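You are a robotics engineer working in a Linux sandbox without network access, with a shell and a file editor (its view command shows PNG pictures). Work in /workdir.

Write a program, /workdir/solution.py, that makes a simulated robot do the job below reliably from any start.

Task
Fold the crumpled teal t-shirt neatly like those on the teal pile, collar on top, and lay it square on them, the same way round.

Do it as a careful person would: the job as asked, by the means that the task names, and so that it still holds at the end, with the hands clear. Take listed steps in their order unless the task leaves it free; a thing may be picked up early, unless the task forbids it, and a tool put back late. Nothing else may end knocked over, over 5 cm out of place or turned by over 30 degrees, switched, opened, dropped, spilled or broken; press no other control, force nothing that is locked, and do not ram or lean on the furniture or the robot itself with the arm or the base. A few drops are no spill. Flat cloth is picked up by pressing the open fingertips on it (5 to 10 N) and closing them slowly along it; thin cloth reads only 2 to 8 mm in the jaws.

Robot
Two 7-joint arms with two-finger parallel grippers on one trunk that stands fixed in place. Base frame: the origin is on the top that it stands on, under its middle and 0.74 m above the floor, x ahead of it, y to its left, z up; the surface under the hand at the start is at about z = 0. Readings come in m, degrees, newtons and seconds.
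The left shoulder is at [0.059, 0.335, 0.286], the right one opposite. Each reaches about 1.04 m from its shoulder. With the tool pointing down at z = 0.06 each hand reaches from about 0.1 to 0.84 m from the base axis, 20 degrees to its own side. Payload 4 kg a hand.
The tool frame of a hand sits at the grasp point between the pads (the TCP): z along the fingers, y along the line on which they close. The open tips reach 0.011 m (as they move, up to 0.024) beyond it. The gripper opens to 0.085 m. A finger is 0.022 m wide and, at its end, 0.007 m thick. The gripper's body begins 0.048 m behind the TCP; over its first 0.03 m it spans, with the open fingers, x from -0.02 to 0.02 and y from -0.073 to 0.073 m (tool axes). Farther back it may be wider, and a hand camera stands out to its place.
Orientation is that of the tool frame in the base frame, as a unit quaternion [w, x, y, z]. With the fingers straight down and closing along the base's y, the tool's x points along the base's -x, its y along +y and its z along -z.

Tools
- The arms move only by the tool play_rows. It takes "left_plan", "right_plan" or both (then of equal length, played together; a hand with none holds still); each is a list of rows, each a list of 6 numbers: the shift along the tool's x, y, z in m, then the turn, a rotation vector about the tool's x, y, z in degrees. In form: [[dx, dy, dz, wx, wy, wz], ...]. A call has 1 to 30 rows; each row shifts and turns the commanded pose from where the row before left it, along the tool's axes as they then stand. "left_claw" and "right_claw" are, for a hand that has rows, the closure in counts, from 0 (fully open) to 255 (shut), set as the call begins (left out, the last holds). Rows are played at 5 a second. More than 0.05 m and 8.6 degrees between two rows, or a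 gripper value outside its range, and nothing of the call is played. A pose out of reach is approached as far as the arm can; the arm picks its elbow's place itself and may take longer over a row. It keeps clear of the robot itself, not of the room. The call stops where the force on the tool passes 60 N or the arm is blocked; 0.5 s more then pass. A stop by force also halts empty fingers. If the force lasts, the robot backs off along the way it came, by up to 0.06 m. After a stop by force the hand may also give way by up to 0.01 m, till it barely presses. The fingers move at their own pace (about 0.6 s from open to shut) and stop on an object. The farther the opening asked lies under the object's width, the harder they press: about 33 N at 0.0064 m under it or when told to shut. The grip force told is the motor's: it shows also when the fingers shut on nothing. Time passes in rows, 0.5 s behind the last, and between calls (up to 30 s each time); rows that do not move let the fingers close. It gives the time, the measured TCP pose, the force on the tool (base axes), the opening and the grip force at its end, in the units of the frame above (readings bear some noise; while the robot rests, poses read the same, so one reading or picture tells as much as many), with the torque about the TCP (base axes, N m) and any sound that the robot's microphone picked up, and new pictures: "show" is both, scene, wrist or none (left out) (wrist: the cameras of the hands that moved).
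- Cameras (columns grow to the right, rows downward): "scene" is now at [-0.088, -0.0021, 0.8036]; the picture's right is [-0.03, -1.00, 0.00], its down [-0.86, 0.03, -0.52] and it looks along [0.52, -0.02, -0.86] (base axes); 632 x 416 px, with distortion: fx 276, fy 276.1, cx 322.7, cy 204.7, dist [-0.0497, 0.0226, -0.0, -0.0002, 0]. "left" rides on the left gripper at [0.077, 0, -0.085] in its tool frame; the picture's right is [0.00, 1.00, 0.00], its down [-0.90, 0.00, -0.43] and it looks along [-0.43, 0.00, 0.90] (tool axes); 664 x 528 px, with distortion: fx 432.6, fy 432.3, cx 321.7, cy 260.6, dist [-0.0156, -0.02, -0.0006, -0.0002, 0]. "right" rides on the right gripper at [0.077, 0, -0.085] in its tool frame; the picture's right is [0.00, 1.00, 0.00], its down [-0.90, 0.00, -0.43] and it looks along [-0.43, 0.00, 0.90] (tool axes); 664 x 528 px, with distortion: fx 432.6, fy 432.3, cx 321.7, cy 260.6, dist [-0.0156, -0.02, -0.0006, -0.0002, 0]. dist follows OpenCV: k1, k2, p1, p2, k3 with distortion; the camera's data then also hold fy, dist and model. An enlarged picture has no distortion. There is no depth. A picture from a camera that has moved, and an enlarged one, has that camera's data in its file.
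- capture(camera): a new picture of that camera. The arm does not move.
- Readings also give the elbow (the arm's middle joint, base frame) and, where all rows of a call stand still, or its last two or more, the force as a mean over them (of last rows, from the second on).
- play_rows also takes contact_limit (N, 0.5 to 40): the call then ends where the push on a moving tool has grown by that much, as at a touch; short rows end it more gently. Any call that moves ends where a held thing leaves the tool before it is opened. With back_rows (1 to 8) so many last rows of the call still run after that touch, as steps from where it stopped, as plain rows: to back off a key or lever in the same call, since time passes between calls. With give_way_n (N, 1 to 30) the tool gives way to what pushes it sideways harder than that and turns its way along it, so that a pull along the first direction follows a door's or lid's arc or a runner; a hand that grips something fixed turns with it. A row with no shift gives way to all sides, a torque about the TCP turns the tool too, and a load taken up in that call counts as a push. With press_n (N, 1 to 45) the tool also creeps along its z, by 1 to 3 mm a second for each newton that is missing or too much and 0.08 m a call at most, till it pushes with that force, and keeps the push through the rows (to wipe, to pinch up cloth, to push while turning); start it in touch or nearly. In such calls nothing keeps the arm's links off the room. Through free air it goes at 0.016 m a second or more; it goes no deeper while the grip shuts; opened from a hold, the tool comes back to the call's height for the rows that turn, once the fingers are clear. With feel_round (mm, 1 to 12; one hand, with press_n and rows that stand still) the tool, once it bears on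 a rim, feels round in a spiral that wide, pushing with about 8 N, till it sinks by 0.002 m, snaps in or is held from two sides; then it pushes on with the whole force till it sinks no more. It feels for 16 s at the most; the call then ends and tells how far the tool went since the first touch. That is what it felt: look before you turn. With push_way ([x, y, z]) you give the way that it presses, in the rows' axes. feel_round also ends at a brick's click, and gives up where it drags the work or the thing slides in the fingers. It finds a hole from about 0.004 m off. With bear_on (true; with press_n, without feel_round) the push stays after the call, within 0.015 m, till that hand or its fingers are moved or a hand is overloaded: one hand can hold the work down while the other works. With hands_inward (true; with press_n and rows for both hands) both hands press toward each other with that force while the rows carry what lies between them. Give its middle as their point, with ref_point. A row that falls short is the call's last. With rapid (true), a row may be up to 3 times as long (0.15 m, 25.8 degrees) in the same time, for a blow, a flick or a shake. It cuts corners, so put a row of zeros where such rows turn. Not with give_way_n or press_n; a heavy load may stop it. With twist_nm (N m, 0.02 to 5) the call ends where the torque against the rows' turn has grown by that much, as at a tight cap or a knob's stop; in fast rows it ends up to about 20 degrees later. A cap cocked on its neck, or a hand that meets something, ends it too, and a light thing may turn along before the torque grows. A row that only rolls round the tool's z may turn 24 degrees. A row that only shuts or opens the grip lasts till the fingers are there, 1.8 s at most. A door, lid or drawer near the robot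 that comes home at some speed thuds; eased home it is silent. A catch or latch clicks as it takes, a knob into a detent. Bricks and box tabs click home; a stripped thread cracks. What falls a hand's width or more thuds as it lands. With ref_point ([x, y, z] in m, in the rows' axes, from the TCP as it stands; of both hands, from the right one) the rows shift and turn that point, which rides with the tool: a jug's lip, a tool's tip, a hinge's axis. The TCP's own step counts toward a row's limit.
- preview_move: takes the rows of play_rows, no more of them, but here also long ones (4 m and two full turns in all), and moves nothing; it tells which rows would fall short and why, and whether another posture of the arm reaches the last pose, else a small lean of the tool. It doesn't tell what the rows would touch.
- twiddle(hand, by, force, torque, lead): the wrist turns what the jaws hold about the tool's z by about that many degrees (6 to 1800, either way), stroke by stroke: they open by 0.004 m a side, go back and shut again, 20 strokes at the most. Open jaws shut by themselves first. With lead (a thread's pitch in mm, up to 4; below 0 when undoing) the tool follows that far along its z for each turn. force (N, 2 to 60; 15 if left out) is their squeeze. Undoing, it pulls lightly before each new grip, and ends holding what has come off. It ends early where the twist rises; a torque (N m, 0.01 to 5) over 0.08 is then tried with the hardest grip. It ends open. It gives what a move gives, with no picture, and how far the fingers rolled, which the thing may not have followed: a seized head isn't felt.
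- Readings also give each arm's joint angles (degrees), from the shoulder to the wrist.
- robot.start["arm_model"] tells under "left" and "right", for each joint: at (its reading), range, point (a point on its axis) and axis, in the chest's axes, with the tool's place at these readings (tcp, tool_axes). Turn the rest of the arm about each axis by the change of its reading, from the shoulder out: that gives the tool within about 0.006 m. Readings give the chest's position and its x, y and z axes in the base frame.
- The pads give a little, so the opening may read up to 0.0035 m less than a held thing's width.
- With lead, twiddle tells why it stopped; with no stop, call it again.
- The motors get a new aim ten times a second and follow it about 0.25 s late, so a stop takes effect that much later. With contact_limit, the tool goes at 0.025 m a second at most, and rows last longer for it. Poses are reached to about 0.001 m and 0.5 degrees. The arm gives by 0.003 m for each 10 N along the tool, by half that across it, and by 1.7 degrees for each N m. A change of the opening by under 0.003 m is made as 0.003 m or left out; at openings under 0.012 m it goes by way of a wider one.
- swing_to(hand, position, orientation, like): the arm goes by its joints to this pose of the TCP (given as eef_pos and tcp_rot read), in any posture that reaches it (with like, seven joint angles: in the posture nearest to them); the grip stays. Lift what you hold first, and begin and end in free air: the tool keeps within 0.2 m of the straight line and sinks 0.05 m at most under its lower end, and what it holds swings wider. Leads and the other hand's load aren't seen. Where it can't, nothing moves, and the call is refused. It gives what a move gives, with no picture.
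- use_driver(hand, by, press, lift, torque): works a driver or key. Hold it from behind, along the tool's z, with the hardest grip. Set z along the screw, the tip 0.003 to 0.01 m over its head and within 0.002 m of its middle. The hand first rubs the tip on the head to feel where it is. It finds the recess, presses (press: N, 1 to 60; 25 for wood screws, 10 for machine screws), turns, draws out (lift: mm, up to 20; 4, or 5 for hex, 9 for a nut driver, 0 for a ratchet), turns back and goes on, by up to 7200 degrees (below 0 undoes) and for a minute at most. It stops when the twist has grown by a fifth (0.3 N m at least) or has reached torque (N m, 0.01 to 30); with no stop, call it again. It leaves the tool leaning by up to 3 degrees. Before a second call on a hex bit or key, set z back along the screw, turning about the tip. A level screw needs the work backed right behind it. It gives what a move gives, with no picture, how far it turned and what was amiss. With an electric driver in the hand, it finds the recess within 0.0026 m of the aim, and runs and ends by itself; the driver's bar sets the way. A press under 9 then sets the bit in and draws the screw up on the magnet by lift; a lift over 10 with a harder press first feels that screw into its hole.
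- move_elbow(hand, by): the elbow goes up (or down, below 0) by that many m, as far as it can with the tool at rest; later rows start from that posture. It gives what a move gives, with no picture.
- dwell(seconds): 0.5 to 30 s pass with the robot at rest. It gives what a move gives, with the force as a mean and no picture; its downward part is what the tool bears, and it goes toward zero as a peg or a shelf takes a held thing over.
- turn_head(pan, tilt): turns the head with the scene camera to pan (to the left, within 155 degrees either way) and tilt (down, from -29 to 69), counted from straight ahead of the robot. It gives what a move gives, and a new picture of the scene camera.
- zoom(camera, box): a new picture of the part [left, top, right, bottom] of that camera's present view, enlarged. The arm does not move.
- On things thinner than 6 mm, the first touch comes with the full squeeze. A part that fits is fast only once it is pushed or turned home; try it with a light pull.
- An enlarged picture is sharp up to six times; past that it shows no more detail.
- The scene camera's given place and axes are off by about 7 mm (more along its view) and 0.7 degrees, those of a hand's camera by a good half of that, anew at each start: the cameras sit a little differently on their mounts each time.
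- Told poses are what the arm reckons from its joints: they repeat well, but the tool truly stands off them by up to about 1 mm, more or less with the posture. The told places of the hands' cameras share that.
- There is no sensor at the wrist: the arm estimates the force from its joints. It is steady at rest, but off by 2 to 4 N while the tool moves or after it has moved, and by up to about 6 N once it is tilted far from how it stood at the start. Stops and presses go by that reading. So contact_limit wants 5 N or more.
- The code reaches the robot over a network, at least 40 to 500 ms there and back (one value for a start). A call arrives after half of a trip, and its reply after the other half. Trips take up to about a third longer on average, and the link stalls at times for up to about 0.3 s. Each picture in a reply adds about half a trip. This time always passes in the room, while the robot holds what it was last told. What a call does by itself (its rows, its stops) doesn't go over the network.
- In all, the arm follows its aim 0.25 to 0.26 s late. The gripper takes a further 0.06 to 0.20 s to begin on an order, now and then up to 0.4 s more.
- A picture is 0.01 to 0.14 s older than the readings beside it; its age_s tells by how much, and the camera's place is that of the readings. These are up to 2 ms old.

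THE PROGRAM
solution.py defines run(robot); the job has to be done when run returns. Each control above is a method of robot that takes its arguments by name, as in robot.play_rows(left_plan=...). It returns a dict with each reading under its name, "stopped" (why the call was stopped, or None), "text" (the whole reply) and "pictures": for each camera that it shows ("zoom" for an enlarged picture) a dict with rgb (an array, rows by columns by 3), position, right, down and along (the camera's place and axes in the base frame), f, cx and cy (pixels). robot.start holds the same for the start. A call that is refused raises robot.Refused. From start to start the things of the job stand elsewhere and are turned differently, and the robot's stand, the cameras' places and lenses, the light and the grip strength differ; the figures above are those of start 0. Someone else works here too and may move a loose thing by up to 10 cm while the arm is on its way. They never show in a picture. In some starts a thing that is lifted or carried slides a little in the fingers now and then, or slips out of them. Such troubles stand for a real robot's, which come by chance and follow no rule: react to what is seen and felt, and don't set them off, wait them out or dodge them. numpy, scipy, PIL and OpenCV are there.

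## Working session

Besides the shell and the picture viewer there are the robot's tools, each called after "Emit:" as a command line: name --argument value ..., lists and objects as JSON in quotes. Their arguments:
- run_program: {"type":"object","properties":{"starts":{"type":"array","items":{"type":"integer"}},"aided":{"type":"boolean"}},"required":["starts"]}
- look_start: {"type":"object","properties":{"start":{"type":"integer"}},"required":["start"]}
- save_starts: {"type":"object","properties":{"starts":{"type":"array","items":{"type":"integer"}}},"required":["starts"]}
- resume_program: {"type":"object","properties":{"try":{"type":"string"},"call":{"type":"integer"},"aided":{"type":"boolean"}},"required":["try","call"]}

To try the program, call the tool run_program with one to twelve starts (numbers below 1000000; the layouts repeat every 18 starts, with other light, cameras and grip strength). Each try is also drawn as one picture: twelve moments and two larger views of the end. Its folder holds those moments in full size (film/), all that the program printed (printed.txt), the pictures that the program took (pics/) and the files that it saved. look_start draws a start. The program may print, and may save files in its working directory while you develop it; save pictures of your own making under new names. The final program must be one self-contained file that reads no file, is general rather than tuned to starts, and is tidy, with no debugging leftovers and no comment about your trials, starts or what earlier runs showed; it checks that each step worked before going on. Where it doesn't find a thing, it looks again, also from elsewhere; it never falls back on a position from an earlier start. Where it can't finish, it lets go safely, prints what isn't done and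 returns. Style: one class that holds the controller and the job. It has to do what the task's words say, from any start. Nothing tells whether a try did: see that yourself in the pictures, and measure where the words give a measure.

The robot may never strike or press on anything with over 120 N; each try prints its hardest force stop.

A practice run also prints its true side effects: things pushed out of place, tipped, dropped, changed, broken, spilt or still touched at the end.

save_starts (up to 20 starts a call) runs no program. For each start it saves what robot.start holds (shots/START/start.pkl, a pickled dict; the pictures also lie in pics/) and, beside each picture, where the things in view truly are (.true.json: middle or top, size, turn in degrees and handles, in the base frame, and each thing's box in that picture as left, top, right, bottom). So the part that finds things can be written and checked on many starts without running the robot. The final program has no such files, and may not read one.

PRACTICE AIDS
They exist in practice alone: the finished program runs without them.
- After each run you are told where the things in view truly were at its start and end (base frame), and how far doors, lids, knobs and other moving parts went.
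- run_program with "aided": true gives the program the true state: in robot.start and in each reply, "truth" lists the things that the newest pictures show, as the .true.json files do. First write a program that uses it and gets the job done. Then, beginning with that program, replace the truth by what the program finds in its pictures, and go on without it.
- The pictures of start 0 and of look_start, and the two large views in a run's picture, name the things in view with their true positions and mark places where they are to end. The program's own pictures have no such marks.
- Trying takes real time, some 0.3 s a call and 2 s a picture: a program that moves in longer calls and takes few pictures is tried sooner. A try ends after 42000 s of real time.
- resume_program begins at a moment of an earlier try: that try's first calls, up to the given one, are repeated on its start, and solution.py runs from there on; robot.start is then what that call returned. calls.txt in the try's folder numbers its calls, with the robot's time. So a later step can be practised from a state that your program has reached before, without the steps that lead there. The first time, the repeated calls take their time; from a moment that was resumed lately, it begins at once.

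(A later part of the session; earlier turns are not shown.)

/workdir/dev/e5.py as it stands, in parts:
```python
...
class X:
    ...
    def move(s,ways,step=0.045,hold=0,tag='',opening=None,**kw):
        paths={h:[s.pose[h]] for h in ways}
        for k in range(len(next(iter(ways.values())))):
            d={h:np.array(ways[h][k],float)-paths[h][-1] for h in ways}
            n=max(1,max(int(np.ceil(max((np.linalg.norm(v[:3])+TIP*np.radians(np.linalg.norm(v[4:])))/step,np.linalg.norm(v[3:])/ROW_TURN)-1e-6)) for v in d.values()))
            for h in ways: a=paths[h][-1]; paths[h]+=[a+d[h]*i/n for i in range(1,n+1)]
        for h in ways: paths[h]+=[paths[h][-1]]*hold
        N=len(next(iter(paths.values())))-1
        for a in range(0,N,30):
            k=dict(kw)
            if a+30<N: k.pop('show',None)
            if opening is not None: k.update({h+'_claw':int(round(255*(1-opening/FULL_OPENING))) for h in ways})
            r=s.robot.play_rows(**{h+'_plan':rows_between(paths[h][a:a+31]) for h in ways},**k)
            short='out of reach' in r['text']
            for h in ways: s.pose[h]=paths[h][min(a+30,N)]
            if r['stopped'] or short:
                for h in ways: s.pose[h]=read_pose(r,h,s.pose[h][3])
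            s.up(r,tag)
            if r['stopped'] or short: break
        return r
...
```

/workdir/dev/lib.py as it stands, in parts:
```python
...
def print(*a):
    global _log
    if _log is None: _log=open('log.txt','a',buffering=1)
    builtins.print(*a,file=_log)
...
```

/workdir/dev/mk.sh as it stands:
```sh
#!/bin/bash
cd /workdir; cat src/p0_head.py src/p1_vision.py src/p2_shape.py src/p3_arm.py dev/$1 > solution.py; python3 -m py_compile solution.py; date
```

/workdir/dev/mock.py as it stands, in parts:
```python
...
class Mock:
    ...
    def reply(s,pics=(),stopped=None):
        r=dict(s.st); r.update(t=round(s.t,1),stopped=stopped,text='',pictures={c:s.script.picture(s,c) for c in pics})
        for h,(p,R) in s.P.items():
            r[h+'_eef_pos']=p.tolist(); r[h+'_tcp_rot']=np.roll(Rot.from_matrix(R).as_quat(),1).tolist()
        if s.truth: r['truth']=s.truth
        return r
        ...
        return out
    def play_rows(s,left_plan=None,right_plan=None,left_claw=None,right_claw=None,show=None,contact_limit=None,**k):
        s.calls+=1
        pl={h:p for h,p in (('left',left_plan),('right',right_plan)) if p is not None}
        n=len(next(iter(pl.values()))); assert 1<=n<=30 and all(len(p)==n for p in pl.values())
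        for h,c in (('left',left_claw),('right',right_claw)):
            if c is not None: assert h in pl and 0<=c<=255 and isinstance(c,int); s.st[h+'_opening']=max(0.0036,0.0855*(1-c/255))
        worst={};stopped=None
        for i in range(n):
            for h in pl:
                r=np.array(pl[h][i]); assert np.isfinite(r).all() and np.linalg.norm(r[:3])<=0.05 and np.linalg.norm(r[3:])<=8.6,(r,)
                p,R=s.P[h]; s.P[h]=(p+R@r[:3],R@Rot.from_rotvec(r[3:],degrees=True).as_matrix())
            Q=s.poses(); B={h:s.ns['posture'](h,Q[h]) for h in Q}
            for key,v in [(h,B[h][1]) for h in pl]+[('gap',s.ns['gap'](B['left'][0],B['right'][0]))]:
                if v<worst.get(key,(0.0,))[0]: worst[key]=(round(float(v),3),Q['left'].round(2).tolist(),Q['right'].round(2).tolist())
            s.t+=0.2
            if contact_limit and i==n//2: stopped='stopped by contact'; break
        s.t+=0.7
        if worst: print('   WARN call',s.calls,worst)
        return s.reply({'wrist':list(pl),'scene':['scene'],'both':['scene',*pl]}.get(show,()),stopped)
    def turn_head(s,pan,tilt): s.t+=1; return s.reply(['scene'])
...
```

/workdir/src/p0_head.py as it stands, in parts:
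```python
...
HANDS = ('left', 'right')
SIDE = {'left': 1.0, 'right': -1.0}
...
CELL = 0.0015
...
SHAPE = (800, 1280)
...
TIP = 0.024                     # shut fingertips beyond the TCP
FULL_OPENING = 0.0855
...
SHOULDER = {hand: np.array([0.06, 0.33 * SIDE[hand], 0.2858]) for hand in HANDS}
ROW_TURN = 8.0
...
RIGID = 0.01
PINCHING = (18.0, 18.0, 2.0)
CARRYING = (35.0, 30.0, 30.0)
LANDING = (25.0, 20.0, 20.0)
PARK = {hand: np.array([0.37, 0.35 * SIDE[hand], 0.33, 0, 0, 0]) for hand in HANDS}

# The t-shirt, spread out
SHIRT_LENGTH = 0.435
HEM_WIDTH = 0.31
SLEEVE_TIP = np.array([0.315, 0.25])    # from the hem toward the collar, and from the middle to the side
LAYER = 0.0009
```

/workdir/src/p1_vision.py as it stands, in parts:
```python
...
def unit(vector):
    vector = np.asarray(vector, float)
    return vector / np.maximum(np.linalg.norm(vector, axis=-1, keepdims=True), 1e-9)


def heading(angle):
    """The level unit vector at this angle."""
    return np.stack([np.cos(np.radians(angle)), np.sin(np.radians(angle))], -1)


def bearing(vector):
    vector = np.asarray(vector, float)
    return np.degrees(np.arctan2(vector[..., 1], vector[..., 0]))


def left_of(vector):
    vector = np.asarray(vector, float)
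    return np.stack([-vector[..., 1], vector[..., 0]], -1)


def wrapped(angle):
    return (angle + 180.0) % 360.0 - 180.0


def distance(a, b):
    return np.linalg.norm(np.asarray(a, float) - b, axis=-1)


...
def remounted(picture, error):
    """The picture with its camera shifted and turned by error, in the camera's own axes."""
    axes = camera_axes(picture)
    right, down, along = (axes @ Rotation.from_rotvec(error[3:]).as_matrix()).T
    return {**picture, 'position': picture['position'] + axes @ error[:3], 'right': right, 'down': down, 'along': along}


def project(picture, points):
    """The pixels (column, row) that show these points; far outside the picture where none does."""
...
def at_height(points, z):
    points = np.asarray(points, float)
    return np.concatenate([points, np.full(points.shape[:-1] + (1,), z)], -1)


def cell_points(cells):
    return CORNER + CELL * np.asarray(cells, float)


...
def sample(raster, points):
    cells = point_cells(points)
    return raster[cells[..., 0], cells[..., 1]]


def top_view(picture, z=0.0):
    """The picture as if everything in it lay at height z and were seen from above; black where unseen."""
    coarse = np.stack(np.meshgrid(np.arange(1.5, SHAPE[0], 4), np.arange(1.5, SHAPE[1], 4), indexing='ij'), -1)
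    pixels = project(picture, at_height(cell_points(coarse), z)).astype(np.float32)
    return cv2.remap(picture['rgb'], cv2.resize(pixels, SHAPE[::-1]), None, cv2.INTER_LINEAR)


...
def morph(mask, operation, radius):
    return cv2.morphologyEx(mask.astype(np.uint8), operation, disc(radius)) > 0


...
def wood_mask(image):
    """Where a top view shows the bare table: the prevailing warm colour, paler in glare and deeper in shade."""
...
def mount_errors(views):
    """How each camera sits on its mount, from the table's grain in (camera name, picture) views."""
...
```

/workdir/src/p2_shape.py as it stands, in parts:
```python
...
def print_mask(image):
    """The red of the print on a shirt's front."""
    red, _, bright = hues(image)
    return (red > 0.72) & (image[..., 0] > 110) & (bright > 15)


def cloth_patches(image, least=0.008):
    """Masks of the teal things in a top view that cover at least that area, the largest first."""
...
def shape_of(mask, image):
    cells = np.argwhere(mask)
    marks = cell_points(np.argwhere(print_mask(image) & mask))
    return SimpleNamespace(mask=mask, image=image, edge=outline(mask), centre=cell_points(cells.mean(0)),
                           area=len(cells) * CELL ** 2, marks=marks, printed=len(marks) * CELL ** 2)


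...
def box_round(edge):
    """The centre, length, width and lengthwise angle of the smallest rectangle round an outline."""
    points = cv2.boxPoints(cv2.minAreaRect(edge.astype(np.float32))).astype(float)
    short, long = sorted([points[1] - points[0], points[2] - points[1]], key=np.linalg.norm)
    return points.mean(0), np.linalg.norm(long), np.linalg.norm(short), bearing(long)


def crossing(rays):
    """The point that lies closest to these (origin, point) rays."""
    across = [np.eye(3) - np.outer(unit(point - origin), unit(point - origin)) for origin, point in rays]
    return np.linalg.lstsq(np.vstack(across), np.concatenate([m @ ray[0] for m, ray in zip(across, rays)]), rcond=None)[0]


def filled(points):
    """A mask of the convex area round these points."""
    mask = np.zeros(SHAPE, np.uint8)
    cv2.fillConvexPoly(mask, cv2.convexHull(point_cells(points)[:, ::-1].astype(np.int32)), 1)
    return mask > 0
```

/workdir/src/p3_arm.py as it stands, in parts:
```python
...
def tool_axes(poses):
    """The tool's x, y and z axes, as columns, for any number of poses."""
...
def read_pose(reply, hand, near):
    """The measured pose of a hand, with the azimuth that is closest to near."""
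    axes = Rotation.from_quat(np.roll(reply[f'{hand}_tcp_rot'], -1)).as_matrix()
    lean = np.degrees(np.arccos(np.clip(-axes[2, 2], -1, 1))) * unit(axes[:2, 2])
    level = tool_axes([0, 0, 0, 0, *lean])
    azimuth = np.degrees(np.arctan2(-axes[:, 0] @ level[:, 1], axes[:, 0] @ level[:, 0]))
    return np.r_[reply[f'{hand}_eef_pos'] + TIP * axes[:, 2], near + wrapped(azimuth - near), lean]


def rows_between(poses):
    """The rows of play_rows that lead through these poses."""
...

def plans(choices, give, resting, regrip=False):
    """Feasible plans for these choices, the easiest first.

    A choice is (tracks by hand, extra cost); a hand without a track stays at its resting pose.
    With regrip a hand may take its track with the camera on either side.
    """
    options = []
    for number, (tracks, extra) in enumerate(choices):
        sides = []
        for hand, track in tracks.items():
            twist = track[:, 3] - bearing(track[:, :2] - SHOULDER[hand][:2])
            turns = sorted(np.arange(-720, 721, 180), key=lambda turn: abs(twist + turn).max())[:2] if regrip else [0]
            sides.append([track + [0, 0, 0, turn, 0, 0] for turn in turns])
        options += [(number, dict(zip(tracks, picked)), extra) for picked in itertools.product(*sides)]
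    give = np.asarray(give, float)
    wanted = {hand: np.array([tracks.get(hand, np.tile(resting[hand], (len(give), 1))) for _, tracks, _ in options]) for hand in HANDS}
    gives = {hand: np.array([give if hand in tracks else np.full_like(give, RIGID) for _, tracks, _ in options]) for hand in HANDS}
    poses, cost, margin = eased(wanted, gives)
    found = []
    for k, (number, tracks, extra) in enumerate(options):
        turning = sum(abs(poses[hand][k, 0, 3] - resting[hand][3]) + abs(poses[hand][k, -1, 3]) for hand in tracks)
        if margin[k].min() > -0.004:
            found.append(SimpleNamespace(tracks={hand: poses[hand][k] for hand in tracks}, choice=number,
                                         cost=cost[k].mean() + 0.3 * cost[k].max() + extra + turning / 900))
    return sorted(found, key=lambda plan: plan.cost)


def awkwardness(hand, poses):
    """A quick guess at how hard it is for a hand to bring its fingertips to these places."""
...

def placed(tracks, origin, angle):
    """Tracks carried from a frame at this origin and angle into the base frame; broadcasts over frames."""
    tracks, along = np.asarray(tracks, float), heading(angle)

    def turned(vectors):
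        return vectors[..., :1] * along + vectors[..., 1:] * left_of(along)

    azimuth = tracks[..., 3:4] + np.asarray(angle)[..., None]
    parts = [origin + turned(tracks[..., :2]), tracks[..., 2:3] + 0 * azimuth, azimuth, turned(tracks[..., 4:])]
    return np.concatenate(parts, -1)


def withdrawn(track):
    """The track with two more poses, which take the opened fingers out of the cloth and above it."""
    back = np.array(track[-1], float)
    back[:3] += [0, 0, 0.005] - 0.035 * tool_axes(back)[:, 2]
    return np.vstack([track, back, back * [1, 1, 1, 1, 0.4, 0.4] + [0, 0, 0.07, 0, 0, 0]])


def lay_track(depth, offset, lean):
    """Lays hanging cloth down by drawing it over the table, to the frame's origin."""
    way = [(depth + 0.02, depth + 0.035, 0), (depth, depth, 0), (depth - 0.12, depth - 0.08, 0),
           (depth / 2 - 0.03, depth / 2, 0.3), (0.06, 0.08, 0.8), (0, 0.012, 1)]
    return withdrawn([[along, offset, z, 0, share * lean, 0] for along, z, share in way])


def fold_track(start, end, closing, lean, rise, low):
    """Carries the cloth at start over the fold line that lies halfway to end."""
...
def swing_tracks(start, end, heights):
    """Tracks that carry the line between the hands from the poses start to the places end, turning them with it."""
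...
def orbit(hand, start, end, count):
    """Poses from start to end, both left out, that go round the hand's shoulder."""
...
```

View /workdir/pics/m.png

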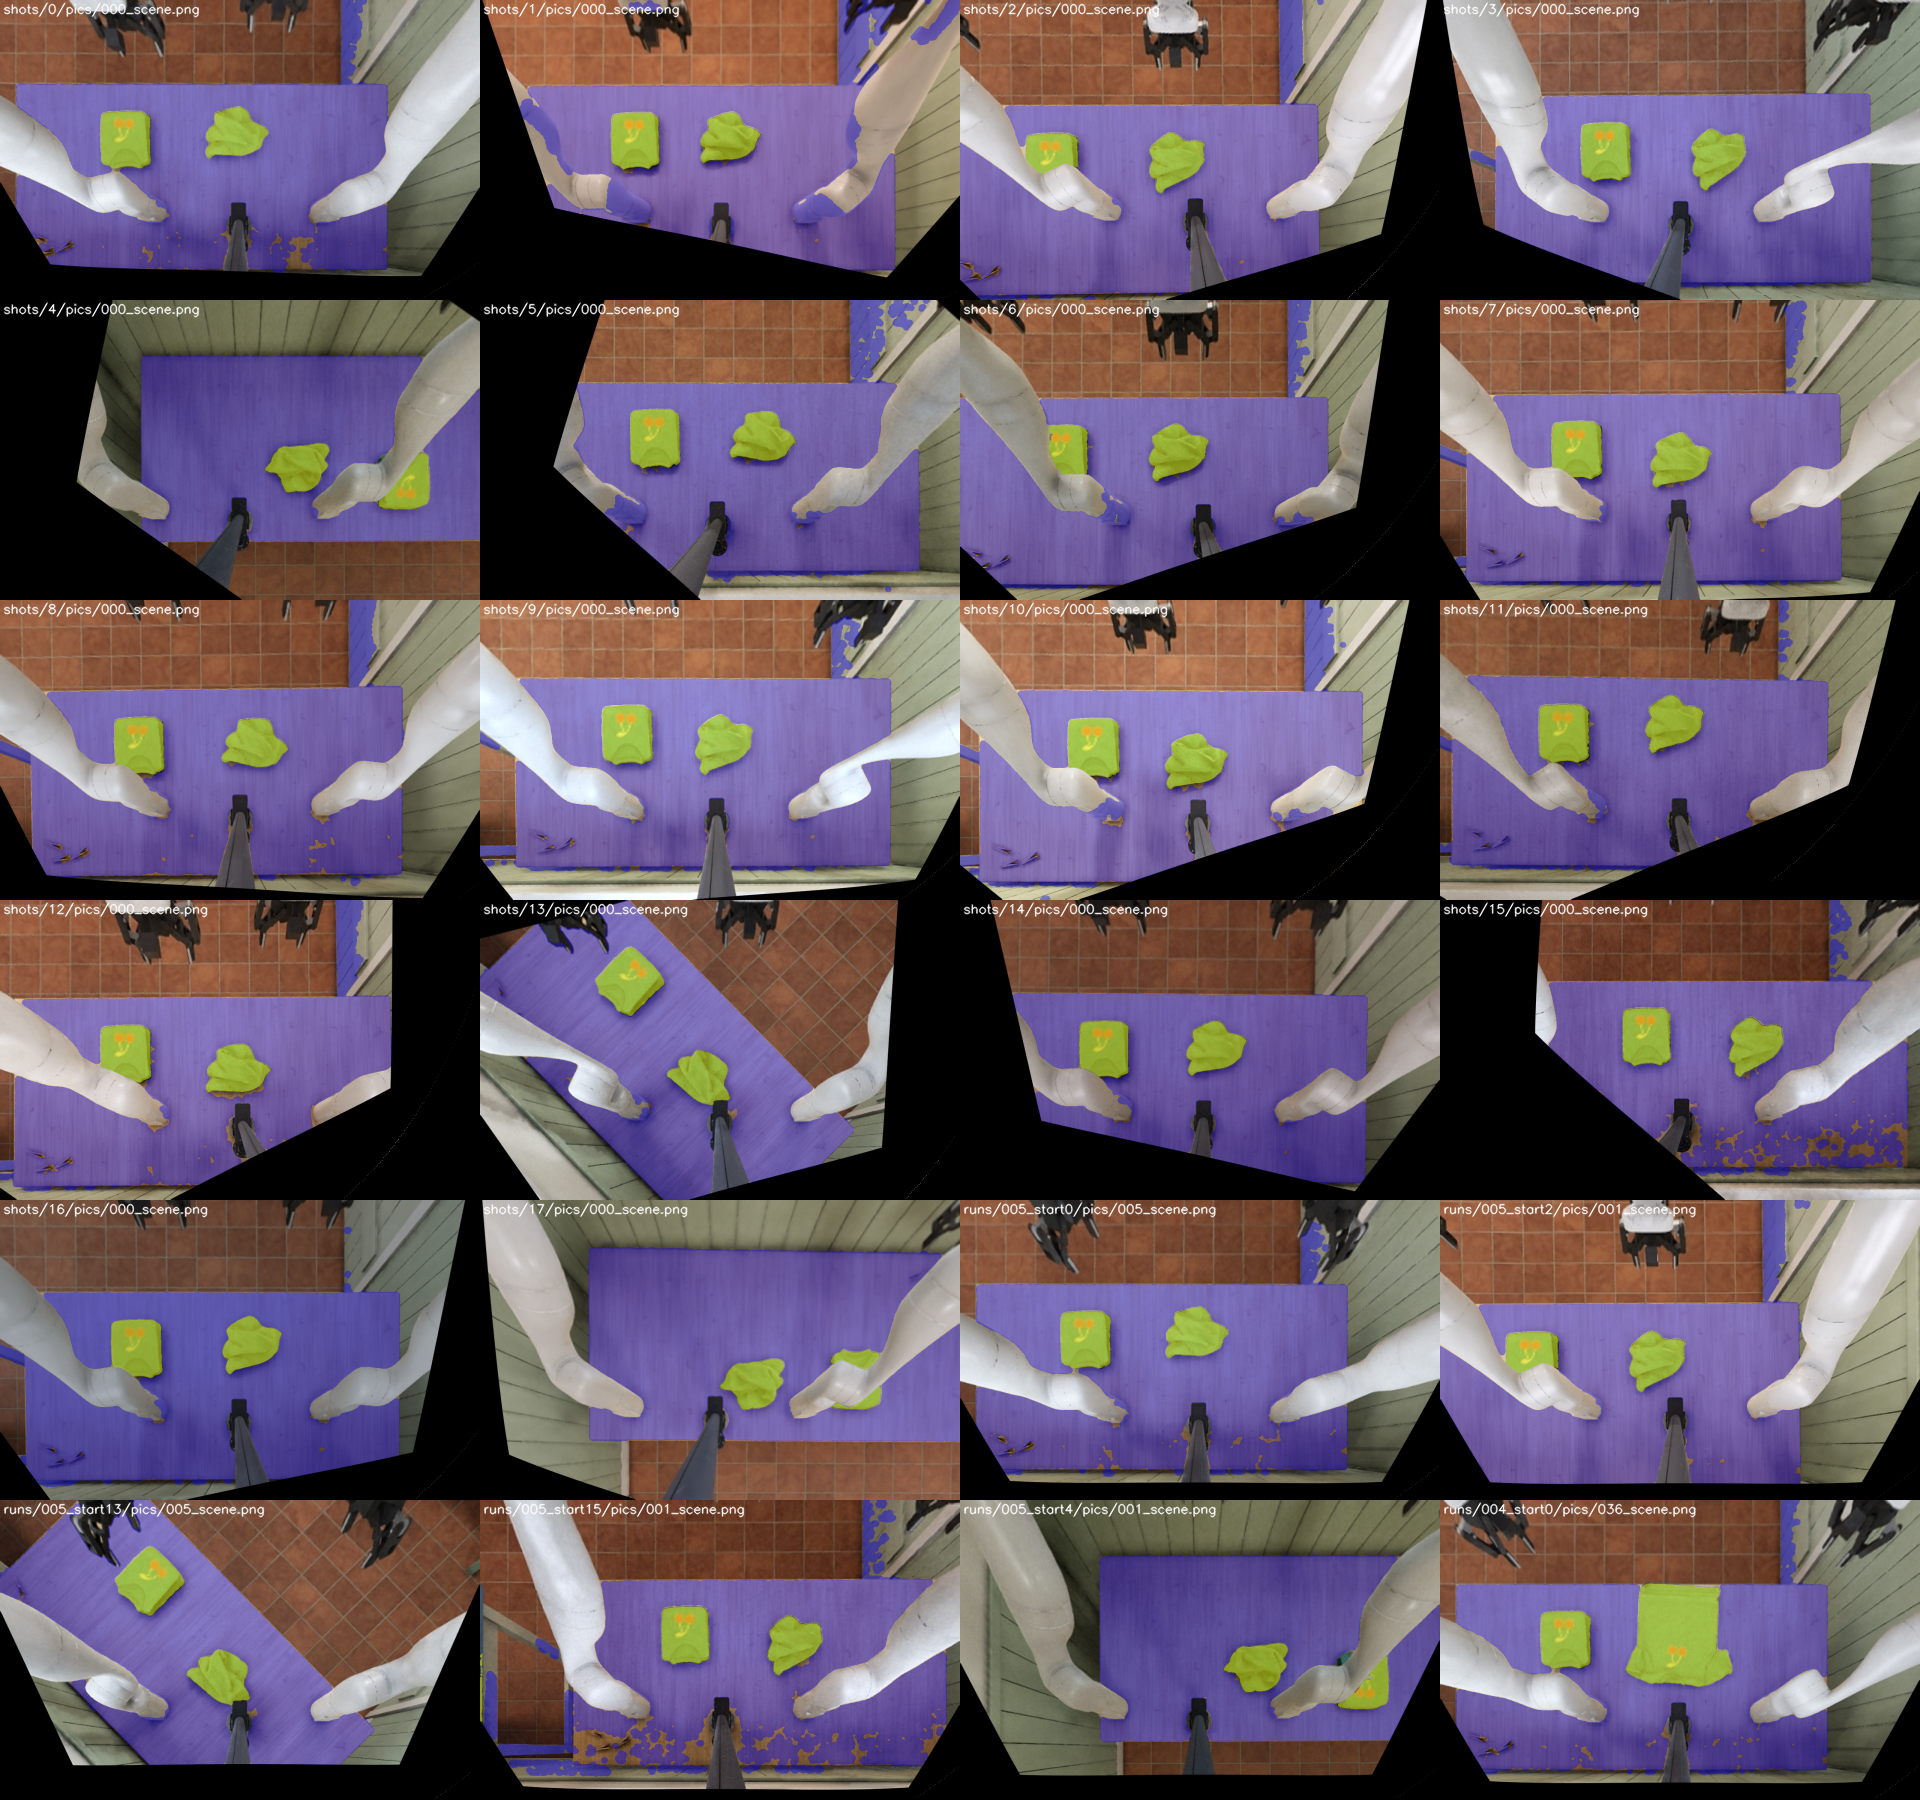

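```bash
cd /workdir/src && python3 - <<'E'
s=open('p3_arm.py').read()
a=s.index('def placed'); b=s.index('def withdrawn')
s=s[:a]+'''def spot(points, origin, angle):
    """Points of a frame at this origin and angle, in the base frame."""
    points = np.asarray(points, float)
    return origin + points[..., :1] * heading(angle) + points[..., 1:] * left_of(heading(angle))


def placed(tracks, origin, angle):
    """Tracks of a frame at this origin and angle, in the base frame."""
    tracks = np.asarray(tracks, float)
    return np.concatenate([spot(tracks[..., :2], origin, angle), tracks[..., 2:4] + [0, angle], spot(tracks[..., 4:], 0, angle)], -1)


def either_way(tracks):
    """The ways to give one or two tracks to the hands."""
    return [dict(zip(hands, tracks)) for hands in itertools.permutations(HANDS, len(tracks))]


def in_rows(start, ways, step):
    """The poses, one a row, that lead each hand from its start through its poses in ways."""
    legs = np.array([[start[hand], *way] for hand, way in ways.items()], float)
    rows = [legs[:, :0]]
    for begin, end in zip(legs.swapaxes(0, 1)[:-1], legs.swapaxes(0, 1)[1:]):
        turn = np.linalg.norm((end - begin)[:, 3:], axis=1)
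        shift = distance(end[:, :3], begin[:, :3]) + TIP * np.radians(distance(end[:, 4:], begin[:, 4:]))
        count = int(np.ceil(max(shift.max() / step, (abs(end - begin)[:, 3].max() + turn.max()) / 2 / ROW_TURN, 1) - 1e-6))
        rows.append(np.linspace(begin, end, count + 1, axis=1)[:, 1:])
    return dict(zip(ways, np.concatenate(rows, 1)))


'''+s[b:]
s=s.replace('''        turn = np.linalg.norm((end - begin)[:, 3:], axis=1)
''','''        lean = distance(end[:, 4:], begin[:, 4:])
''').replace('''TIP * np.radians(distance(end[:, 4:], begin[:, 4:]))''','''TIP * np.radians(lean)''').replace('''(abs(end - begin)[:, 3].max() + turn.max()) / 2 / ROW_TURN''','''turn.max() / ROW_TURN''').replace('''        count = int(np.ceil(max(shift''','''        turn = np.hypot(abs(end - begin)[:, 3] + 0.4 * lean, lean)
        count = int(np.ceil(max(shift''')
s=s.replace('def plans(choices, give, resting, regrip=False):','def plans(choices, give, resting, regrip=False, least=-0.004):').replace('margin[k].min() > -0.004','margin[k].min() > least')
open('p3_arm.py','w').write(s)
E
cat > p4_class.py <<'E'

class ShirtFolder:
    """The controller and the job. A step that goes wrong raises RuntimeError; the job then lets go and looks again."""

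    V = dict(hem=(0, 0.032, 0.014, 35), side=(90, 0.036, 25, 0.7), sleeve=(0.022, 0.012), up=(0, 0.04, 25),
             carry=(0, 0.06, 0.012, 45))

    def __init__(self, robot):
        self.robot = robot
        self.reply = robot.start
        self.mounts = {name: np.zeros(6) for name in ('scene', *HANDS)}
        self.pose = {}
        for hand in HANDS:
            forearm = bearing(np.subtract(self.reply[f'{hand}_eef_pos'], self.reply[f'{hand}_elbow']))
            self.pose[hand] = read_pose(self.reply, hand, forearm - SIDE[hand] * self.reply[f'{hand}_joint angles'][6])
        self.holding = set()
        self.scene = self.table = self.room = self.pile = self.hub = self.expected = self.places = None
        self.collar_angle = None
        self.draws = 0

    # ------------------------------------------------------------ moving

    def move(self, ways, step=0.048, opening=None, **options):
        """Plays the rows that lead each hand through its poses; tells whether a touch ended them."""
        if opening is not None:
            options.update({f'{hand}_claw': round(255 * (1 - opening / FULL_OPENING)) for hand in ways})
        ahead = in_rows(self.pose, ways, step)
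        while count := min(30, len(next(iter(ahead.values())))):
            rows = {f'{hand}_plan': rows_between([self.pose[hand], *poses[:count]]) for hand, poses in ahead.items()}
            self.reply = self.robot.play_rows(**rows, **options)
            if not self.reply['stopped'] and 'out of reach' not in self.reply['text']:
                self.pose.update({hand: poses[count - 1] for hand, poses in ahead.items()})
                ahead = {hand: poses[count:] for hand, poses in ahead.items()}
                continue
            self.read_poses(ways)
            if self.reply['stopped']:
                if 'contact_limit' in options:
                    return True
                raise RuntimeError(self.reply['stopped'])
            scale = [1, 1, 1, 0.002, 0.002, 0.002]
            reached = sum(distance(poses[:count] * scale, self.pose[hand] * scale) for hand, poses in ahead.items()).argmin()
            ahead = in_rows(self.pose, {hand: poses[reached + 2:] for hand, poses in ahead.items()}, step)
        if max(distance(self.pose[hand][:3], way[-1][:3]) for hand, way in ways.items()) > 0.025:
            raise RuntimeError('a hand fell short of its pose')
        return False

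    def read_poses(self, hands):
        self.pose.update({hand: read_pose(self.reply, hand, self.pose[hand][3]) for hand in hands})

    def set_jaws(self, hands, opening):
        self.move({hand: [self.pose[hand]] for hand in hands}, opening=opening)

    def travel(self, goals, least=-0.004, opening=None):
        """Takes empty hands to their goals, together or one after the other; False if there is no clear way."""
        orders = [[list(goals)]] + [[[hand] for hand in order] for order in itertools.permutations(goals) if len(goals) > 1]
        for order in orders:
            at, legs = dict(self.pose), []
            for hands in order:
                arches = {hand: orbit(hand, at[hand], goals[hand], 6) for hand in hands}
                for arch in arches.values():
                    arch[:, 2] = np.maximum(arch[:, 2], 0.12)
                found = plans([(arches, 0)], [CARRYING] * 6, at, least=least)
                if not found:
                    break
                legs.append({hand: [*found[0].tracks[hand], goals[hand]] for hand in hands})
                at.update({hand: goals[hand] for hand in hands})
            else:
                for leg in legs:
                    self.move(leg, opening=opening)
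                return True
        return False

    def go(self, goals, opening=None):
        if not any(self.travel(goals, least, opening) for least in (0.005, -0.01, -0.04, -0.1)):
            raise RuntimeError('there is no clear way for the hands')

    def park(self):
        """Takes the hands out of the scene camera's view of the work."""
        goals = {hand: PARK[hand] + [0, 0, 0, np.clip(self.pose[hand][3], -100, 100), 0, 0] for hand in HANDS
                 if distance(self.pose[hand][:3], PARK[hand][:3]) > 0.01}
        if goals:
            self.go(goals)
            self.read_poses(goals)

    def let_go(self):
        """Lowers what the hands hold onto the table, opens them and parks them."""
        if self.holding:
            hands = list(self.holding)
            self.holding.clear()
            if max(self.pose[hand][2] for hand in hands) > 0.09:
                over = self.hub - np.mean([self.pose[hand][:2] for hand in hands], 0)
                tracks = {hand: np.array([[*(self.pose[hand][:2] + over), z, self.pose[hand][3], 0, 0]
                                          for z in (max(self.pose[hand][2], 0.2), 0.07)]) for hand in hands}
                for plan in plans([(tracks, 0)], [CARRYING] * 2, self.pose)[:1]:
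                    self.move(plan.tracks)
            self.set_jaws(hands, 0.05)
        low = {hand: [pose + [0, 0, 0.12 - pose[2], 0, 0, 0]] for hand, pose in self.pose.items() if pose[2] < 0.1}
        if low:
            self.move(low)
        self.park()

    # ------------------------------------------------------------ holding cloth

    def pinch(self, choices, give, opening, shape, layers=2, base=0.0):
        """Pinches the cloth at the start of the easiest of these choices of tracks, and returns the plan."""
        for plan in plans(choices, give, self.pose, regrip=True):
            if self.travel({hand: track[0] + [0, 0, 0.07, 0, 0, 0] for hand, track in plan.tracks.items()}, opening=opening):
                break
        else:
            raise RuntimeError('the hands cannot reach the cloth there')
        if shape and self.has_moved(shape):
            raise RuntimeError('the shirt has been moved')
        ways = {}
        for hand, track in plan.tracks.items():
            low = base - 0.0043 + 0.7 * LAYER * layers + 0.011 * np.sin(np.radians(np.linalg.norm(track[0, 4:])))
            ways[hand] = [np.r_[track[0, :2], low + above, track[0, 3:]] for above in (0.025, 0.006, 0)]
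        self.move(ways)
        self.holding |= set(ways)
        self.set_jaws(ways, 0)
        self.check_hold()
        return plan

    def check_hold(self):
        if any(self.reply[f'{hand}_opening'] < 0.0009 for hand in self.holding):
            raise RuntimeError('a hand has no cloth')

    def carry(self, tracks, step=0.045):
        self.move(tracks, step)
        self.check_hold()

    def set_down(self, tracks, opening, step=0.045):
        """Carries the cloth along withdrawn tracks, lets go of it and parks."""
        self.carry({hand: track[:-2] for hand, track in tracks.items()}, step)
        self.set_jaws(tracks, opening)
        self.holding.clear()
        self.move({hand: track[-2:] for hand, track in tracks.items()})
        self.park()

    # ------------------------------------------------------------ looking

    def capture(self, camera):
        return remounted(self.robot.capture(camera=camera)['pictures'][camera], self.mounts[camera])

    def aim_head(self, pan):
        self.reply = self.robot.turn_head(pan=pan, tilt=62)
        self.scene = self.reply['pictures']['scene']

    def zoom(self, points):
        """An enlarged scene picture that shows these points."""
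        pixels = project(self.scene, points)
        size = np.array(self.scene['rgb'].shape[1::-1]) - 1
        box = np.r_[np.clip(pixels.min(0), 0, size - 40), np.clip(pixels.max(0), 40, size)]
        return remounted(self.robot.zoom(camera='scene', box=[int(v) for v in box])['pictures']['zoom'], self.mounts['scene'])

    def zoom_round(self, centre, radius):
        return self.zoom(at_height(centre + radius * heading(np.arange(0, 360, 45)), 0.0))

    def look_down(self, point):
        """A picture from a hand's camera straight above this point."""
        choices = []
        for hand, turn in itertools.product(HANDS, range(-135, 180, 45)):
            azimuth = bearing(point - SHOULDER[hand][:2]) + turn
            pose = np.r_[point, 0.47, azimuth, 17 * heading(azimuth)]
            pose[:3] -= tool_axes(pose) @ [0.077, 0, -0.085 - TIP]
            choices.append(({hand: pose[None]}, 0))
        for plan in plans(choices, [(RIGID, 4, 4)], self.pose):
            (hand, track), = plan.tracks.items()
            if self.travel({hand: track[0]}, opening=FULL_OPENING):
                return self.capture(hand)
        raise RuntimeError('no camera gets above that place')

    def other_views(self):
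        """Pictures of the table from further places, for a thing that has not been found."""
        for pan in (45, -45):
            self.aim_head(pan)
            picture = self.capture('scene')
            self.aim_head(0)
            yield picture
        for point in ([0.3, 0.55], [0.3, -0.55], [0.3, 0.15], [0.3, -0.15]):
            if sample(self.table, point):
                picture = self.look_down(np.array(point))
                self.park()
                yield picture

    def shapes_in(self, picture, z, least=0.008, beside_pile=False):
        """The teal things that a picture shows on the table, taken to lie at height z; the largest first."""
        image = top_view(picture, z)
        unseen = morph(image.max(-1) == 0, cv2.MORPH_DILATE, 0.005)
        if beside_pile:
            corners = np.vstack([at_height(self.pile.corners, height) for height in (0, self.pile.top)]) - picture['position']
            hidden = picture['position'] + corners * (z - picture['position'][2]) / corners[:, 2:]
            image[morph(filled(hidden[:, :2]), cv2.MORPH_DILATE, 0.012)] = 0
        shapes = [shape_of(mask, image) for mask in cloth_patches(image, least) if (mask & self.table).sum() > 0.5 * mask.sum()]
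        for shape in shapes:
            shape.z, shape.whole = z, not (shape.mask & unseen).any()
        return shapes

    def find_shirt(self, z=0.004):
        def pictures():
            yield self.zoom_round(self.expected, 0.33)
            yield self.zoom_round(self.hub, 0.7)
            yield from self.other_views()

        for picture in pictures():
            for shirt in self.shapes_in(picture, z, beside_pile=True)[:1]:
                if not shirt.whole or picture['f'] < 450:
                    shirt = (self.shapes_in(self.zoom_round(shirt.centre, 0.38), z, beside_pile=True) or [shirt])[0]
                self.expected = shirt.centre
                return shirt
        raise RuntimeError('the shirt is nowhere in sight')

    def has_moved(self, shape):
        """Whether cloth now shows where this shape had none."""
        now = self.shapes_in(self.zoom_round(shape.centre, 0.33), shape.z, 0.002, beside_pile=True)
        before = morph(shape.mask, cv2.MORPH_DILATE, 0.006)
        return sum((other.mask & ~before).sum() for other in now) * CELL ** 2 > 0.0007

    # ------------------------------------------------------------ getting to know the table

    def calibrate(self):
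        """Finds how the cameras sit on their mounts, from views of the table's grain; returns those views."""
        views = []
        first = {hand: np.sign(self.pose[hand][3]) for hand in HANDS}
        for x, y, turn, lean in ((0.41, 0.24, 65, 0), (0.42, 0.22, 0, 15), (0.38, 0.25, -65, 0)):
            self.go({hand: np.array([x, y * SIDE[hand], 0.33, turn * first[hand], lean, 0]) for hand in HANDS}, FULL_OPENING)
            views += [(hand, self.capture(hand)) for hand in HANDS]
        self.park()
        views += [('scene', self.zoom_round([0.3, y], 0.3)) for y in (0.18, -0.18)]
        self.mounts, agreeing = mount_errors(views[::-1])
        if agreeing < 20:
            print('The cameras could hardly be checked against each other.')
        return [remounted(picture, self.mounts[name]) for name, picture in views]

    def survey(self):
        self.aim_head(0)
        views = self.calibrate()
        overview = self.capture('scene')
        image = top_view(overview)
        cloth = np.any([np.zeros(SHAPE, bool), *cloth_patches(image, 0.002)], 0)
        labels = ndimage.label(morph(wood_mask(image) | morph(cloth, cv2.MORPH_DILATE, 0.012), cv2.MORPH_CLOSE, 0.015))[0]
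        seen = ndimage.binary_fill_holes(labels == np.bincount(labels[labels > 0]).argmax())
        self.table = filled(cell_points(np.argwhere(seen)[::20]))
        self.find_pile(itertools.chain([overview], views, self.other_views()))
        self.park()
        self.plan_places(seen)
        self.expected = self.hub

    def find_pile(self, pictures):
        tried = []
        for picture in pictures:
            for shape in sorted(self.shapes_in(picture, 0.03, 0.002), key=lambda shape: -shape.printed):
                if all(distance(shape.centre, point) > 0.15 for point in tried) and shape.printed > 0.0002:
                    tried.append(shape.centre)
                    if self.measure_pile(shape.centre):
                        return
        raise RuntimeError('the pile is nowhere in sight')

    def measure_pile(self, guess):
        """Measures the pile near this point from above; False if what lies there is none."""
        top, rays = self.pile.top if self.pile else 0.04, []
        for _ in range(4):
            point = guess if rays or self.pile else guess + 0.07 * unit(self.pose['left'][:2] + self.pose['right'][:2] - 2 * guess)
            picture = self.look_down(point)
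            shapes = [shape for shape in self.shapes_in(picture, top - 0.008) if distance(shape.centre, guess) < 0.17]
            if not shapes:
                return False
            shape = max(shapes, key=lambda shape: shape.printed)
            if shape.printed < 0.0003:
                return False
            rays.append((picture['position'], at_height(shape.marks.mean(0), shape.z)))
            guess = box_round(shape.edge)[0]
            if distance(point, guess) < 0.03 and shape.whole:
                break
        if not self.pile and distance(rays[0][0], rays[-1][0]) > 0.04:
            top = np.clip(crossing([rays[0], rays[-1]])[2], 0.015, 0.12)
            shape = min(self.shapes_in(picture, top - 0.008), key=lambda shape: distance(shape.centre, guess))
        centre, length, width, angle = box_round(shape.edge)
        if shape.area < 0.86 * length * width or not 0.15 < length < 0.3:
            return False
        mark = shape.marks.mean(0)
        angle += 180 * ((mark - centre) @ heading(angle) > 0)
        self.pile = SimpleNamespace(centre=centre, length=length, width=width, angle=angle, top=top, mark=mark,
                                    origin=centre - length / 2 * heading(angle),
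                                    corners=spot(np.array([[1, 1], [1, -1], [-1, -1], [-1, 1]]) * [length / 2, width / 2], centre, angle))
        return True

    def plan_places(self, seen):
        """Works out where on the free table each way of laying the shirt leaves the next steps within reach."""
        free = seen & ~morph(filled(self.pile.corners), cv2.MORPH_DILATE, 0.01)
        for x, y, radius in ((0.06, 0.33, 0.06), (0.06, -0.33, 0.06), (0.0, 0.0, 0.05), (0.04, 0.0, 0.04)):
            free &= ~filled([x, y] + radius * heading(np.arange(0, 360, 20)))
        self.room = CELL * (ndimage.distance_transform_edt(free) - ndimage.distance_transform_edt(~free))

        def pair(*points):
            return np.array([[[*point, 0, 0, 0, 0]] for point in points], float)

        def mirrored(points):
            return np.vstack([points, np.multiply(points, [1, -1])])

        hanging = np.array([[[0, y, z, 0, 0, 0] for z in (0.1, 0.4)] for y in (0.2, -0.2)])
        self.hub = self.ranked_places(mirrored([[-0.13, 0.1], [0.13, 0.1], [0, 0.22]]), [hanging], [0])[0].origin
        self.places = {
            'line': self.ranked_places(mirrored([[0, 0.03], [0.25, 0.1], [0.44, 0.13], [0.48, 0.04]]),
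                                       [lay_track(LINE_DEPTH, 0, 0)[None, :-2], pair((0, 0), (0.43, 0.08)), pair((0, 0), (0.43, -0.08))]),
            'spread': self.ranked_places(mirrored([[-0.06, 0], [-0.02, 0.24], [0.14, 0.18], [0.3, 0.16], [0.3, 0]]),
                                         [np.array([lay_track(SPREAD_DEPTH, y, 0)[:-2] for y in (0.21, -0.21)]), pair((0.27, 0.14), (0.27, -0.14))])}
        flat = mirrored([[-0.015, 0.16], [-0.015, 0.05], [0.12, 0.16], [0.23, 0.19], SLEEVE_TIP - [0.015, 0], [0.38, 0.14], [0.405, 0.05]])
        sleeve, corner = SLEEVE_TIP - [0.015, 0.005], np.array([-0.014, HEM_WIDTH / 2])
        moves = [np.array([lay_track(HEM_DEPTH, y, self.V['hem'][3]) for y in (0.145, -0.145)]),
                 self.side_tracks([corner, sleeve], 1), self.side_tracks([corner * [1, -1], sleeve * [1, -1]], -1),
                 self.hem_tracks([-0.014, -0.014], 0.19)]
        self.places['flat'] = self.ranked_places(flat, moves)[:14]
        for place in self.places['flat']:
            for tracks in moves[1:]:
                found = plans([(way, 0) for way in either_way(placed(tracks, place.origin, place.angle))], FOLDING, PARK, regrip=True)
                place.cost += found[0].cost if found else 30

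    def ranked_places(self, footprint, moves, angles=range(-180, 180, 15)):
        """The best origin at each angle for a footprint that must lie free and moves that must be easy, best first."""
        grid = np.stack(np.meshgrid(np.arange(0, 0.66, 0.0125), np.arange(-0.66, 0.66, 0.0125)), -1).reshape(-1, 2)
        places = []
        for angle in angles:
            crowding = (np.maximum(1 - sample(self.room, spot(footprint, grid[:, None], angle)) / 0.03, 0) ** 2).sum(1)
            keep = np.argsort(crowding)[:800]
            cost = crowding[keep]
            for tracks in moves:
                poses = placed(tracks, 0, angle)[:, None] + np.c_[grid[keep], np.zeros((len(keep), 4))][:, None]
                cost = cost + np.min([sum(awkwardness(hand, track).mean(-1) for hand, track in way.items())
                                      for way in either_way(poses)], 0)
            cost = cost + (distance(spot(footprint.mean(0), grid[keep], angle), [0.33, 0]) / 0.3) ** 2
            places.append(SimpleNamespace(origin=grid[keep[cost.argmin()]], angle=angle, cost=cost.min()))
        return sorted(places, key=lambda place: place.cost)

    # ------------------------------------------------------------ spreading the shirt

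    def draw_out(self, shirt):
        """Takes the cloth by a tip, draws it out in a line and spreads it between that tip and the far one."""
        tips = sorted(corners(shirt.edge, least=25), key=lambda tip: -distance(tip.point, shirt.centre))[:3]
        choices, places = [], []
        for (rank, tip), hand in itertools.product(enumerate(tips), HANDS):
            other = HANDS[hand == 'left']
            start = np.r_[tip.point + 0.018 * tip.inward, 0, bearing(tip.inward), 0, 0]
            lays = [(place, placed(lay_track(LINE_DEPTH, 0, 0)[:-2], place.origin, place.angle)) for place in self.places['line']]
            costs = [place.cost + awkwardness(hand, lay).mean() + awkwardness(other, lay[1] * [1, 1, 0, 1, 1, 1])
                     + 8 * max(0, SIDE[hand] * heading(place.angle)[1] + 0.5) for place, lay in lays]
            for k in np.argsort(costs)[:2]:
                place, lay = lays[k]
                lay[:, 3], lay[-1, 2] = start[3], 0.025
                rise = [start + share * (lay[0] - start) + [0, 0, 0.06, 0, 0, 0] for share in (0.2, 0.6)]
                choices.append(({hand: np.vstack([start, rise, lay])}, costs[k] + 5 * ((rank - self.draws) % len(tips))))
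                places.append(place)
        self.draws += 1
        plan = self.pinch(choices, [GRABBING] + [DANGLING] * 8, 0.045, shirt)
        (hand, track), = plan.tracks.items()
        other = HANDS[hand == 'left']
        clear = PARK[other] + [0, 0, 0, self.pose[other][3], 0, 0]
        self.carry({hand: track[1:]})
        self.expected = spot([0.22, 0], places[plan.choice].origin, places[plan.choice].angle)
        self.take_far_tip(hand, other)
        self.hang(SPREAD_DEPTH, stretch=True)
        self.lay('spread', SPREAD_DEPTH, (1, -1), 0)

    def take_far_tip(self, hand, other):
        refused = []
        while True:
            line = self.find_shirt()
            farthest = distance(line.edge, self.pose[hand][:2]).max()
            tips = [tip for tip in corners(line.edge, 0.02, 35) if distance(tip.point, self.pose[hand][:2]) > farthest - 0.08]
            if not tips:
                raise RuntimeError('the cloth shows no far tip')
            choices = [({other: np.r_[tip.point + 0.013 * tip.inward, 0, bearing(tip.inward) + 90, 0, 0][None]},
                        self.tip_cost(tip, farthest - distance(tip.point, self.pose[hand][:2]))
                        + 20 * sum(distance(tip.point, point) < 0.04 for point in refused)) for tip in tips]
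            plan = self.pinch(choices, [GRABBING], 0.034, line)
            if self.reply[f'{other}_opening'] < 0.0055 or len(refused) == 2:
                return
            refused.append(tips[plan.choice].point)
            self.set_jaws([other], 0.034)
            self.holding.discard(other)
            self.move({other: [self.pose[other] + [0, 0, 0.1, 0, 0, 0]]})
            self.go({other: PARK[other] + [0, 0, 0, np.clip(self.pose[other][3], -100, 100), 0, 0]})

    def tip_cost(self, tip, shortfall):
        return shortfall / 0.02 - tip.turn / 8

    def pinch_pair(self, grips, give, opening, shape):
        """Pinches two (point, closing angle) grips so that the hands can then hold the cloth up side by side."""
        choices = []
        for way in either_way([np.r_[point, 0, closing + 90, 0, 0] for point, closing in grips]):
            span = distance(way['left'][:2], way['right'][:2])
            turn = wrapped(bearing(way['left'][:2] - way['right'][:2]) - 90)
            choices.append((swing_tracks(way, self.side_by_side(span), [0, 0.18, 0.3, 0.35]), (turn / 90) ** 2))
        self.pinch(choices, [give] + [CARRYING] * 3, opening, shape)

    def side_by_side(self, span):
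        return {hand: self.hub + [0, SIDE[hand] * span / 2] for hand in HANDS}

    def span(self):
        return distance(self.pose['left'][:2], self.pose['right'][:2])

    def hang(self, depth, stretch):
        """Holds the cloth up between the hands, over the middle of the free table."""
        high = depth + 0.05
        tracks = swing_tracks(self.pose, self.side_by_side(min(self.span(), 0.4)), [0.1, 0.2, (0.2 + high) / 2 + 0.03, high, high])
        found = plans([(tracks, 0)], [CARRYING] * 5, self.pose, least=-0.012)
        if not found:
            raise RuntimeError('the hands cannot lift the cloth from there')
        self.carry(found[0].tracks)
        if stretch:
            apart = {hand: [self.pose[hand] + [0, SIDE[hand] * (0.5 - self.span()) / 2, 0, 0, 0, 0]] for hand in HANDS}
            self.move(apart, 0.01, contact_limit=5)
            self.check_hold()

    def lay(self, kind, depth, left_sides, lean, slack=0.012):
        """Lays the hanging cloth at a place of this kind; left_sides tells on which side of it the left hand may be."""
        span = self.span() - slack
        ways = [(place, side, wrapped(place.angle - 90 + 90 * side)) for place in self.places[kind] for side in left_sides]
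        ways = sorted(ways, key=lambda way: way[0].cost + (way[2] / 75) ** 4)[:6]
        choices = []
        for place, side, turn in ways:
            lays = {hand: placed(lay_track(depth, side * SIDE[hand] * span / 2, lean), place.origin, place.angle) for hand in HANDS}
            swing = swing_tracks(self.pose, {hand: lays[hand][0] for hand in HANDS}, np.linspace(self.pose['left'][2], depth + 0.04, 4))
            for hand in HANDS:
                lays[hand][:, 3] = swing[hand][-1, 3]
            choices.append(({hand: np.vstack([swing[hand][1:-1], lays[hand]]) for hand in HANDS}, place.cost))
        found = plans(choices, [CARRYING] * 7 + [LANDING] * 3, self.pose)
        if not found:
            raise RuntimeError('there is no place to lay the cloth')
        place = ways[found[0].choice][0]
        self.expected = spot([depth / 2, 0], place.origin, place.angle)
        self.set_down(found[0].tracks, 0.035)

    def spread_by_sleeves(self, shirt, cuff):
        """Takes an open cuff and the end that lies farthest from it, which lays the hem bare."""
        far = shirt.edge[distance(shirt.edge, cuff.middle).argmax()]
        near = shirt.edge[distance(shirt.edge, far) < 0.035]
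        inward = unit(near.mean(0) - far + 0.01 * unit(shirt.centre - far))
        grips = [(cuff.middle + 0.014 * cuff.inward, bearing(cuff.inward)), (far + 0.018 * inward, bearing(inward))]
        self.pinch_pair(grips, GRABBING, 0.038, shirt)
        self.hang(SPREAD_DEPTH, stretch=True)
        self.lay('spread', SPREAD_DEPTH, (1, -1), 0)

    def spread_by_hem(self, shirt, hem):
        """Holds the shirt up by the corners of its hem and lays it out flat on its front."""
        skew, opening, inset, lean = self.V['hem']
        grips = [(point + inset * (hem.inward + sign * hem.across), bearing(hem.inward) - sign * skew)
                 for point, sign in zip(hem.points, (1, -1))]
        self.pinch_pair(grips, PINCHING, opening, shirt)
        self.hang(HEM_DEPTH, stretch=False)
        self.lay('flat', HEM_DEPTH, (1,) if self.front_faces_robot() else (-1,), lean, slack=-0.005)

    def front_faces_robot(self):
        """Whether the scene camera sees the print on the shirt that hangs by its hem."""
        chest = np.array([[*(self.hub + [0, y]), z] for y, z in itertools.product((-0.11, 0.11), (0.09, 0.3))])
        picture = self.zoom(chest + [0, 0, 0])
        region = np.zeros(picture['rgb'].shape[:2], np.uint8)
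        cv2.fillConvexPoly(region, cv2.convexHull(project(picture, chest).astype(np.int32)), 1)
        return (print_mask(picture['rgb']) & (region > 0)).sum() > 0.004 * region.sum()

    # ------------------------------------------------------------ folding

    def side_tracks(self, points, side):
        """Tracks, in the shirt's frame, that fold these points of its edge in over the fold line on this side."""
        closing, _, lean, rise = self.V['side']
        line = self.pile.width / 2
        grips = [np.array(point) + ([0.014, -0.013 * side] if point[0] < 0.15 else [-self.V['sleeve'][1], -self.V['sleeve'][0] * side]) for point in points]
        return np.array([fold_track(grip, [grip[0], 2 * side * line - grip[1]], closing, lean, rise, 0.012) for grip in grips])

    def hem_tracks(self, ends, fold, middle=0.0):
        """Tracks, in the shirt's frame, that fold the hem, which ends here on the left and right, up over the fold line."""
        closing, _, lean = self.V['up']
        grips = [(end + 0.014, middle + sign * (self.pile.width / 2 - 0.027)) for end, sign in zip(ends, (1, -1))]
        return np.array([fold_track(grip, (2 * fold - grip[0], grip[1]), closing, lean, 0.75, 0.016) for grip in grips])

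    def fold(self, frame, tracks, opening, layers):
        choices = [(way, 0) for way in either_way(placed(tracks, frame.origin, frame.angle))]
        plan = self.pinch(choices, FOLDING, opening, frame.shape, layers)
        self.set_down({hand: track[1:] for hand, track in plan.tracks.items()}, 0.03, 0.03)

    def fold_side(self, frame, side):
        edge = frame.edge * [1, side]
        hem, upper = edge[edge[:, 0] < 0.12], edge[edge[:, 0] > 0.2]
        points = np.array([hem[(hem @ [-1, 1]).argmax()], upper[(upper @ [0.25, 1]).argmax()]]) * [1, side]
        self.fold(frame, self.side_tracks(points, side), self.V['side'][1], 2)

    def fold_hem(self, frame):
        ends = [np.min(frame.edge[abs(frame.edge[:, 1] - sign * (self.pile.width / 2 - 0.027)) < 0.008, 0]) for sign in (1, -1)]
        self.fold(frame, self.hem_tracks(ends, frame.length - self.pile.length), self.V['up'][1], 4)

    def put_on_pile(self, packet):
        """Hangs the folded shirt from its fold and draws it over the pile, which turns its collar to the top."""
        closing, opening, inset, lean = self.V['carry']
        pile, depth = self.pile, packet.length - inset
        high = depth + pile.top + 0.05
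        lift = placed([[along, 0, z, closing + 90, 0, 0] for along, z in ((inset, 0), (0.04, 0.06), (0.12, 0.17), (0.16, high))],
                      packet.origin, packet.angle)
        end = (pile.length - packet.length) / 2 + inset
        way = [(pile.length + 0.045, high, 0), (pile.length + 0.045, depth + 0.025, 0.2), (pile.length - 0.02, depth + 0.02, 0.3),
               (pile.length / 2 - 0.025, depth / 2 + pile.top + 0.02, 0.7), (end + 0.02, pile.top + 0.043, 1), (end, pile.top + 0.016, 1)]
        put = placed(withdrawn([[along, 0, z, 0, share * lean, 0] for along, z, share in way]), pile.origin, pile.angle)
        choices = []
        for hand, turns in itertools.product(HANDS, (-360, 0)):
            put[:, 3] = lift[0, 3] + (pile.angle + 180 - packet.angle) % 360 + turns
            choices.append(({hand: np.vstack([lift, orbit(hand, lift[-1], put[0], 3), put])}, 0))
        plan = self.pinch(choices, [(5, 18, 2)] + [(10, 25, 25)] * 6 + [(1, 20, 20)] * 4 + [(1, 15, 6)] * 2 + [LANDING] * 2, opening, packet.shape, 8)
        (hand, track), = plan.tracks.items()
        self.carry({hand: track[1:4]}, 0.035)
        self.carry({hand: track[4:8]})
        self.set_down({hand: track[8:]}, 0.05, 0.025)
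E
cat >> p0_head.py <<'E'
LINE_DEPTH, SPREAD_DEPTH, HEM_DEPTH = 0.44, 0.31, 0.415     # how far it hangs from one tip, two tips and its hem
E
python3 - <<'E'
s=open('/workdir/src/p0_head.py').read()
s=s.replace("LANDING = (25.0, 20.0, 20.0)\n","LANDING = (25.0, 20.0, 20.0)\nGRABBING = (45.0, 18.0, 2.0)\nDANGLING = (90.0, 40.0, 40.0)\nFOLDING = [PINCHING] + [LANDING] * 6 + [CARRYING] * 2\n").replace("LAYER = 0.0009\n\n","LAYER = 0.0009\n")
open('/workdir/src/p0_head.py','w').write(s)
E
```

```text
(no output)
```

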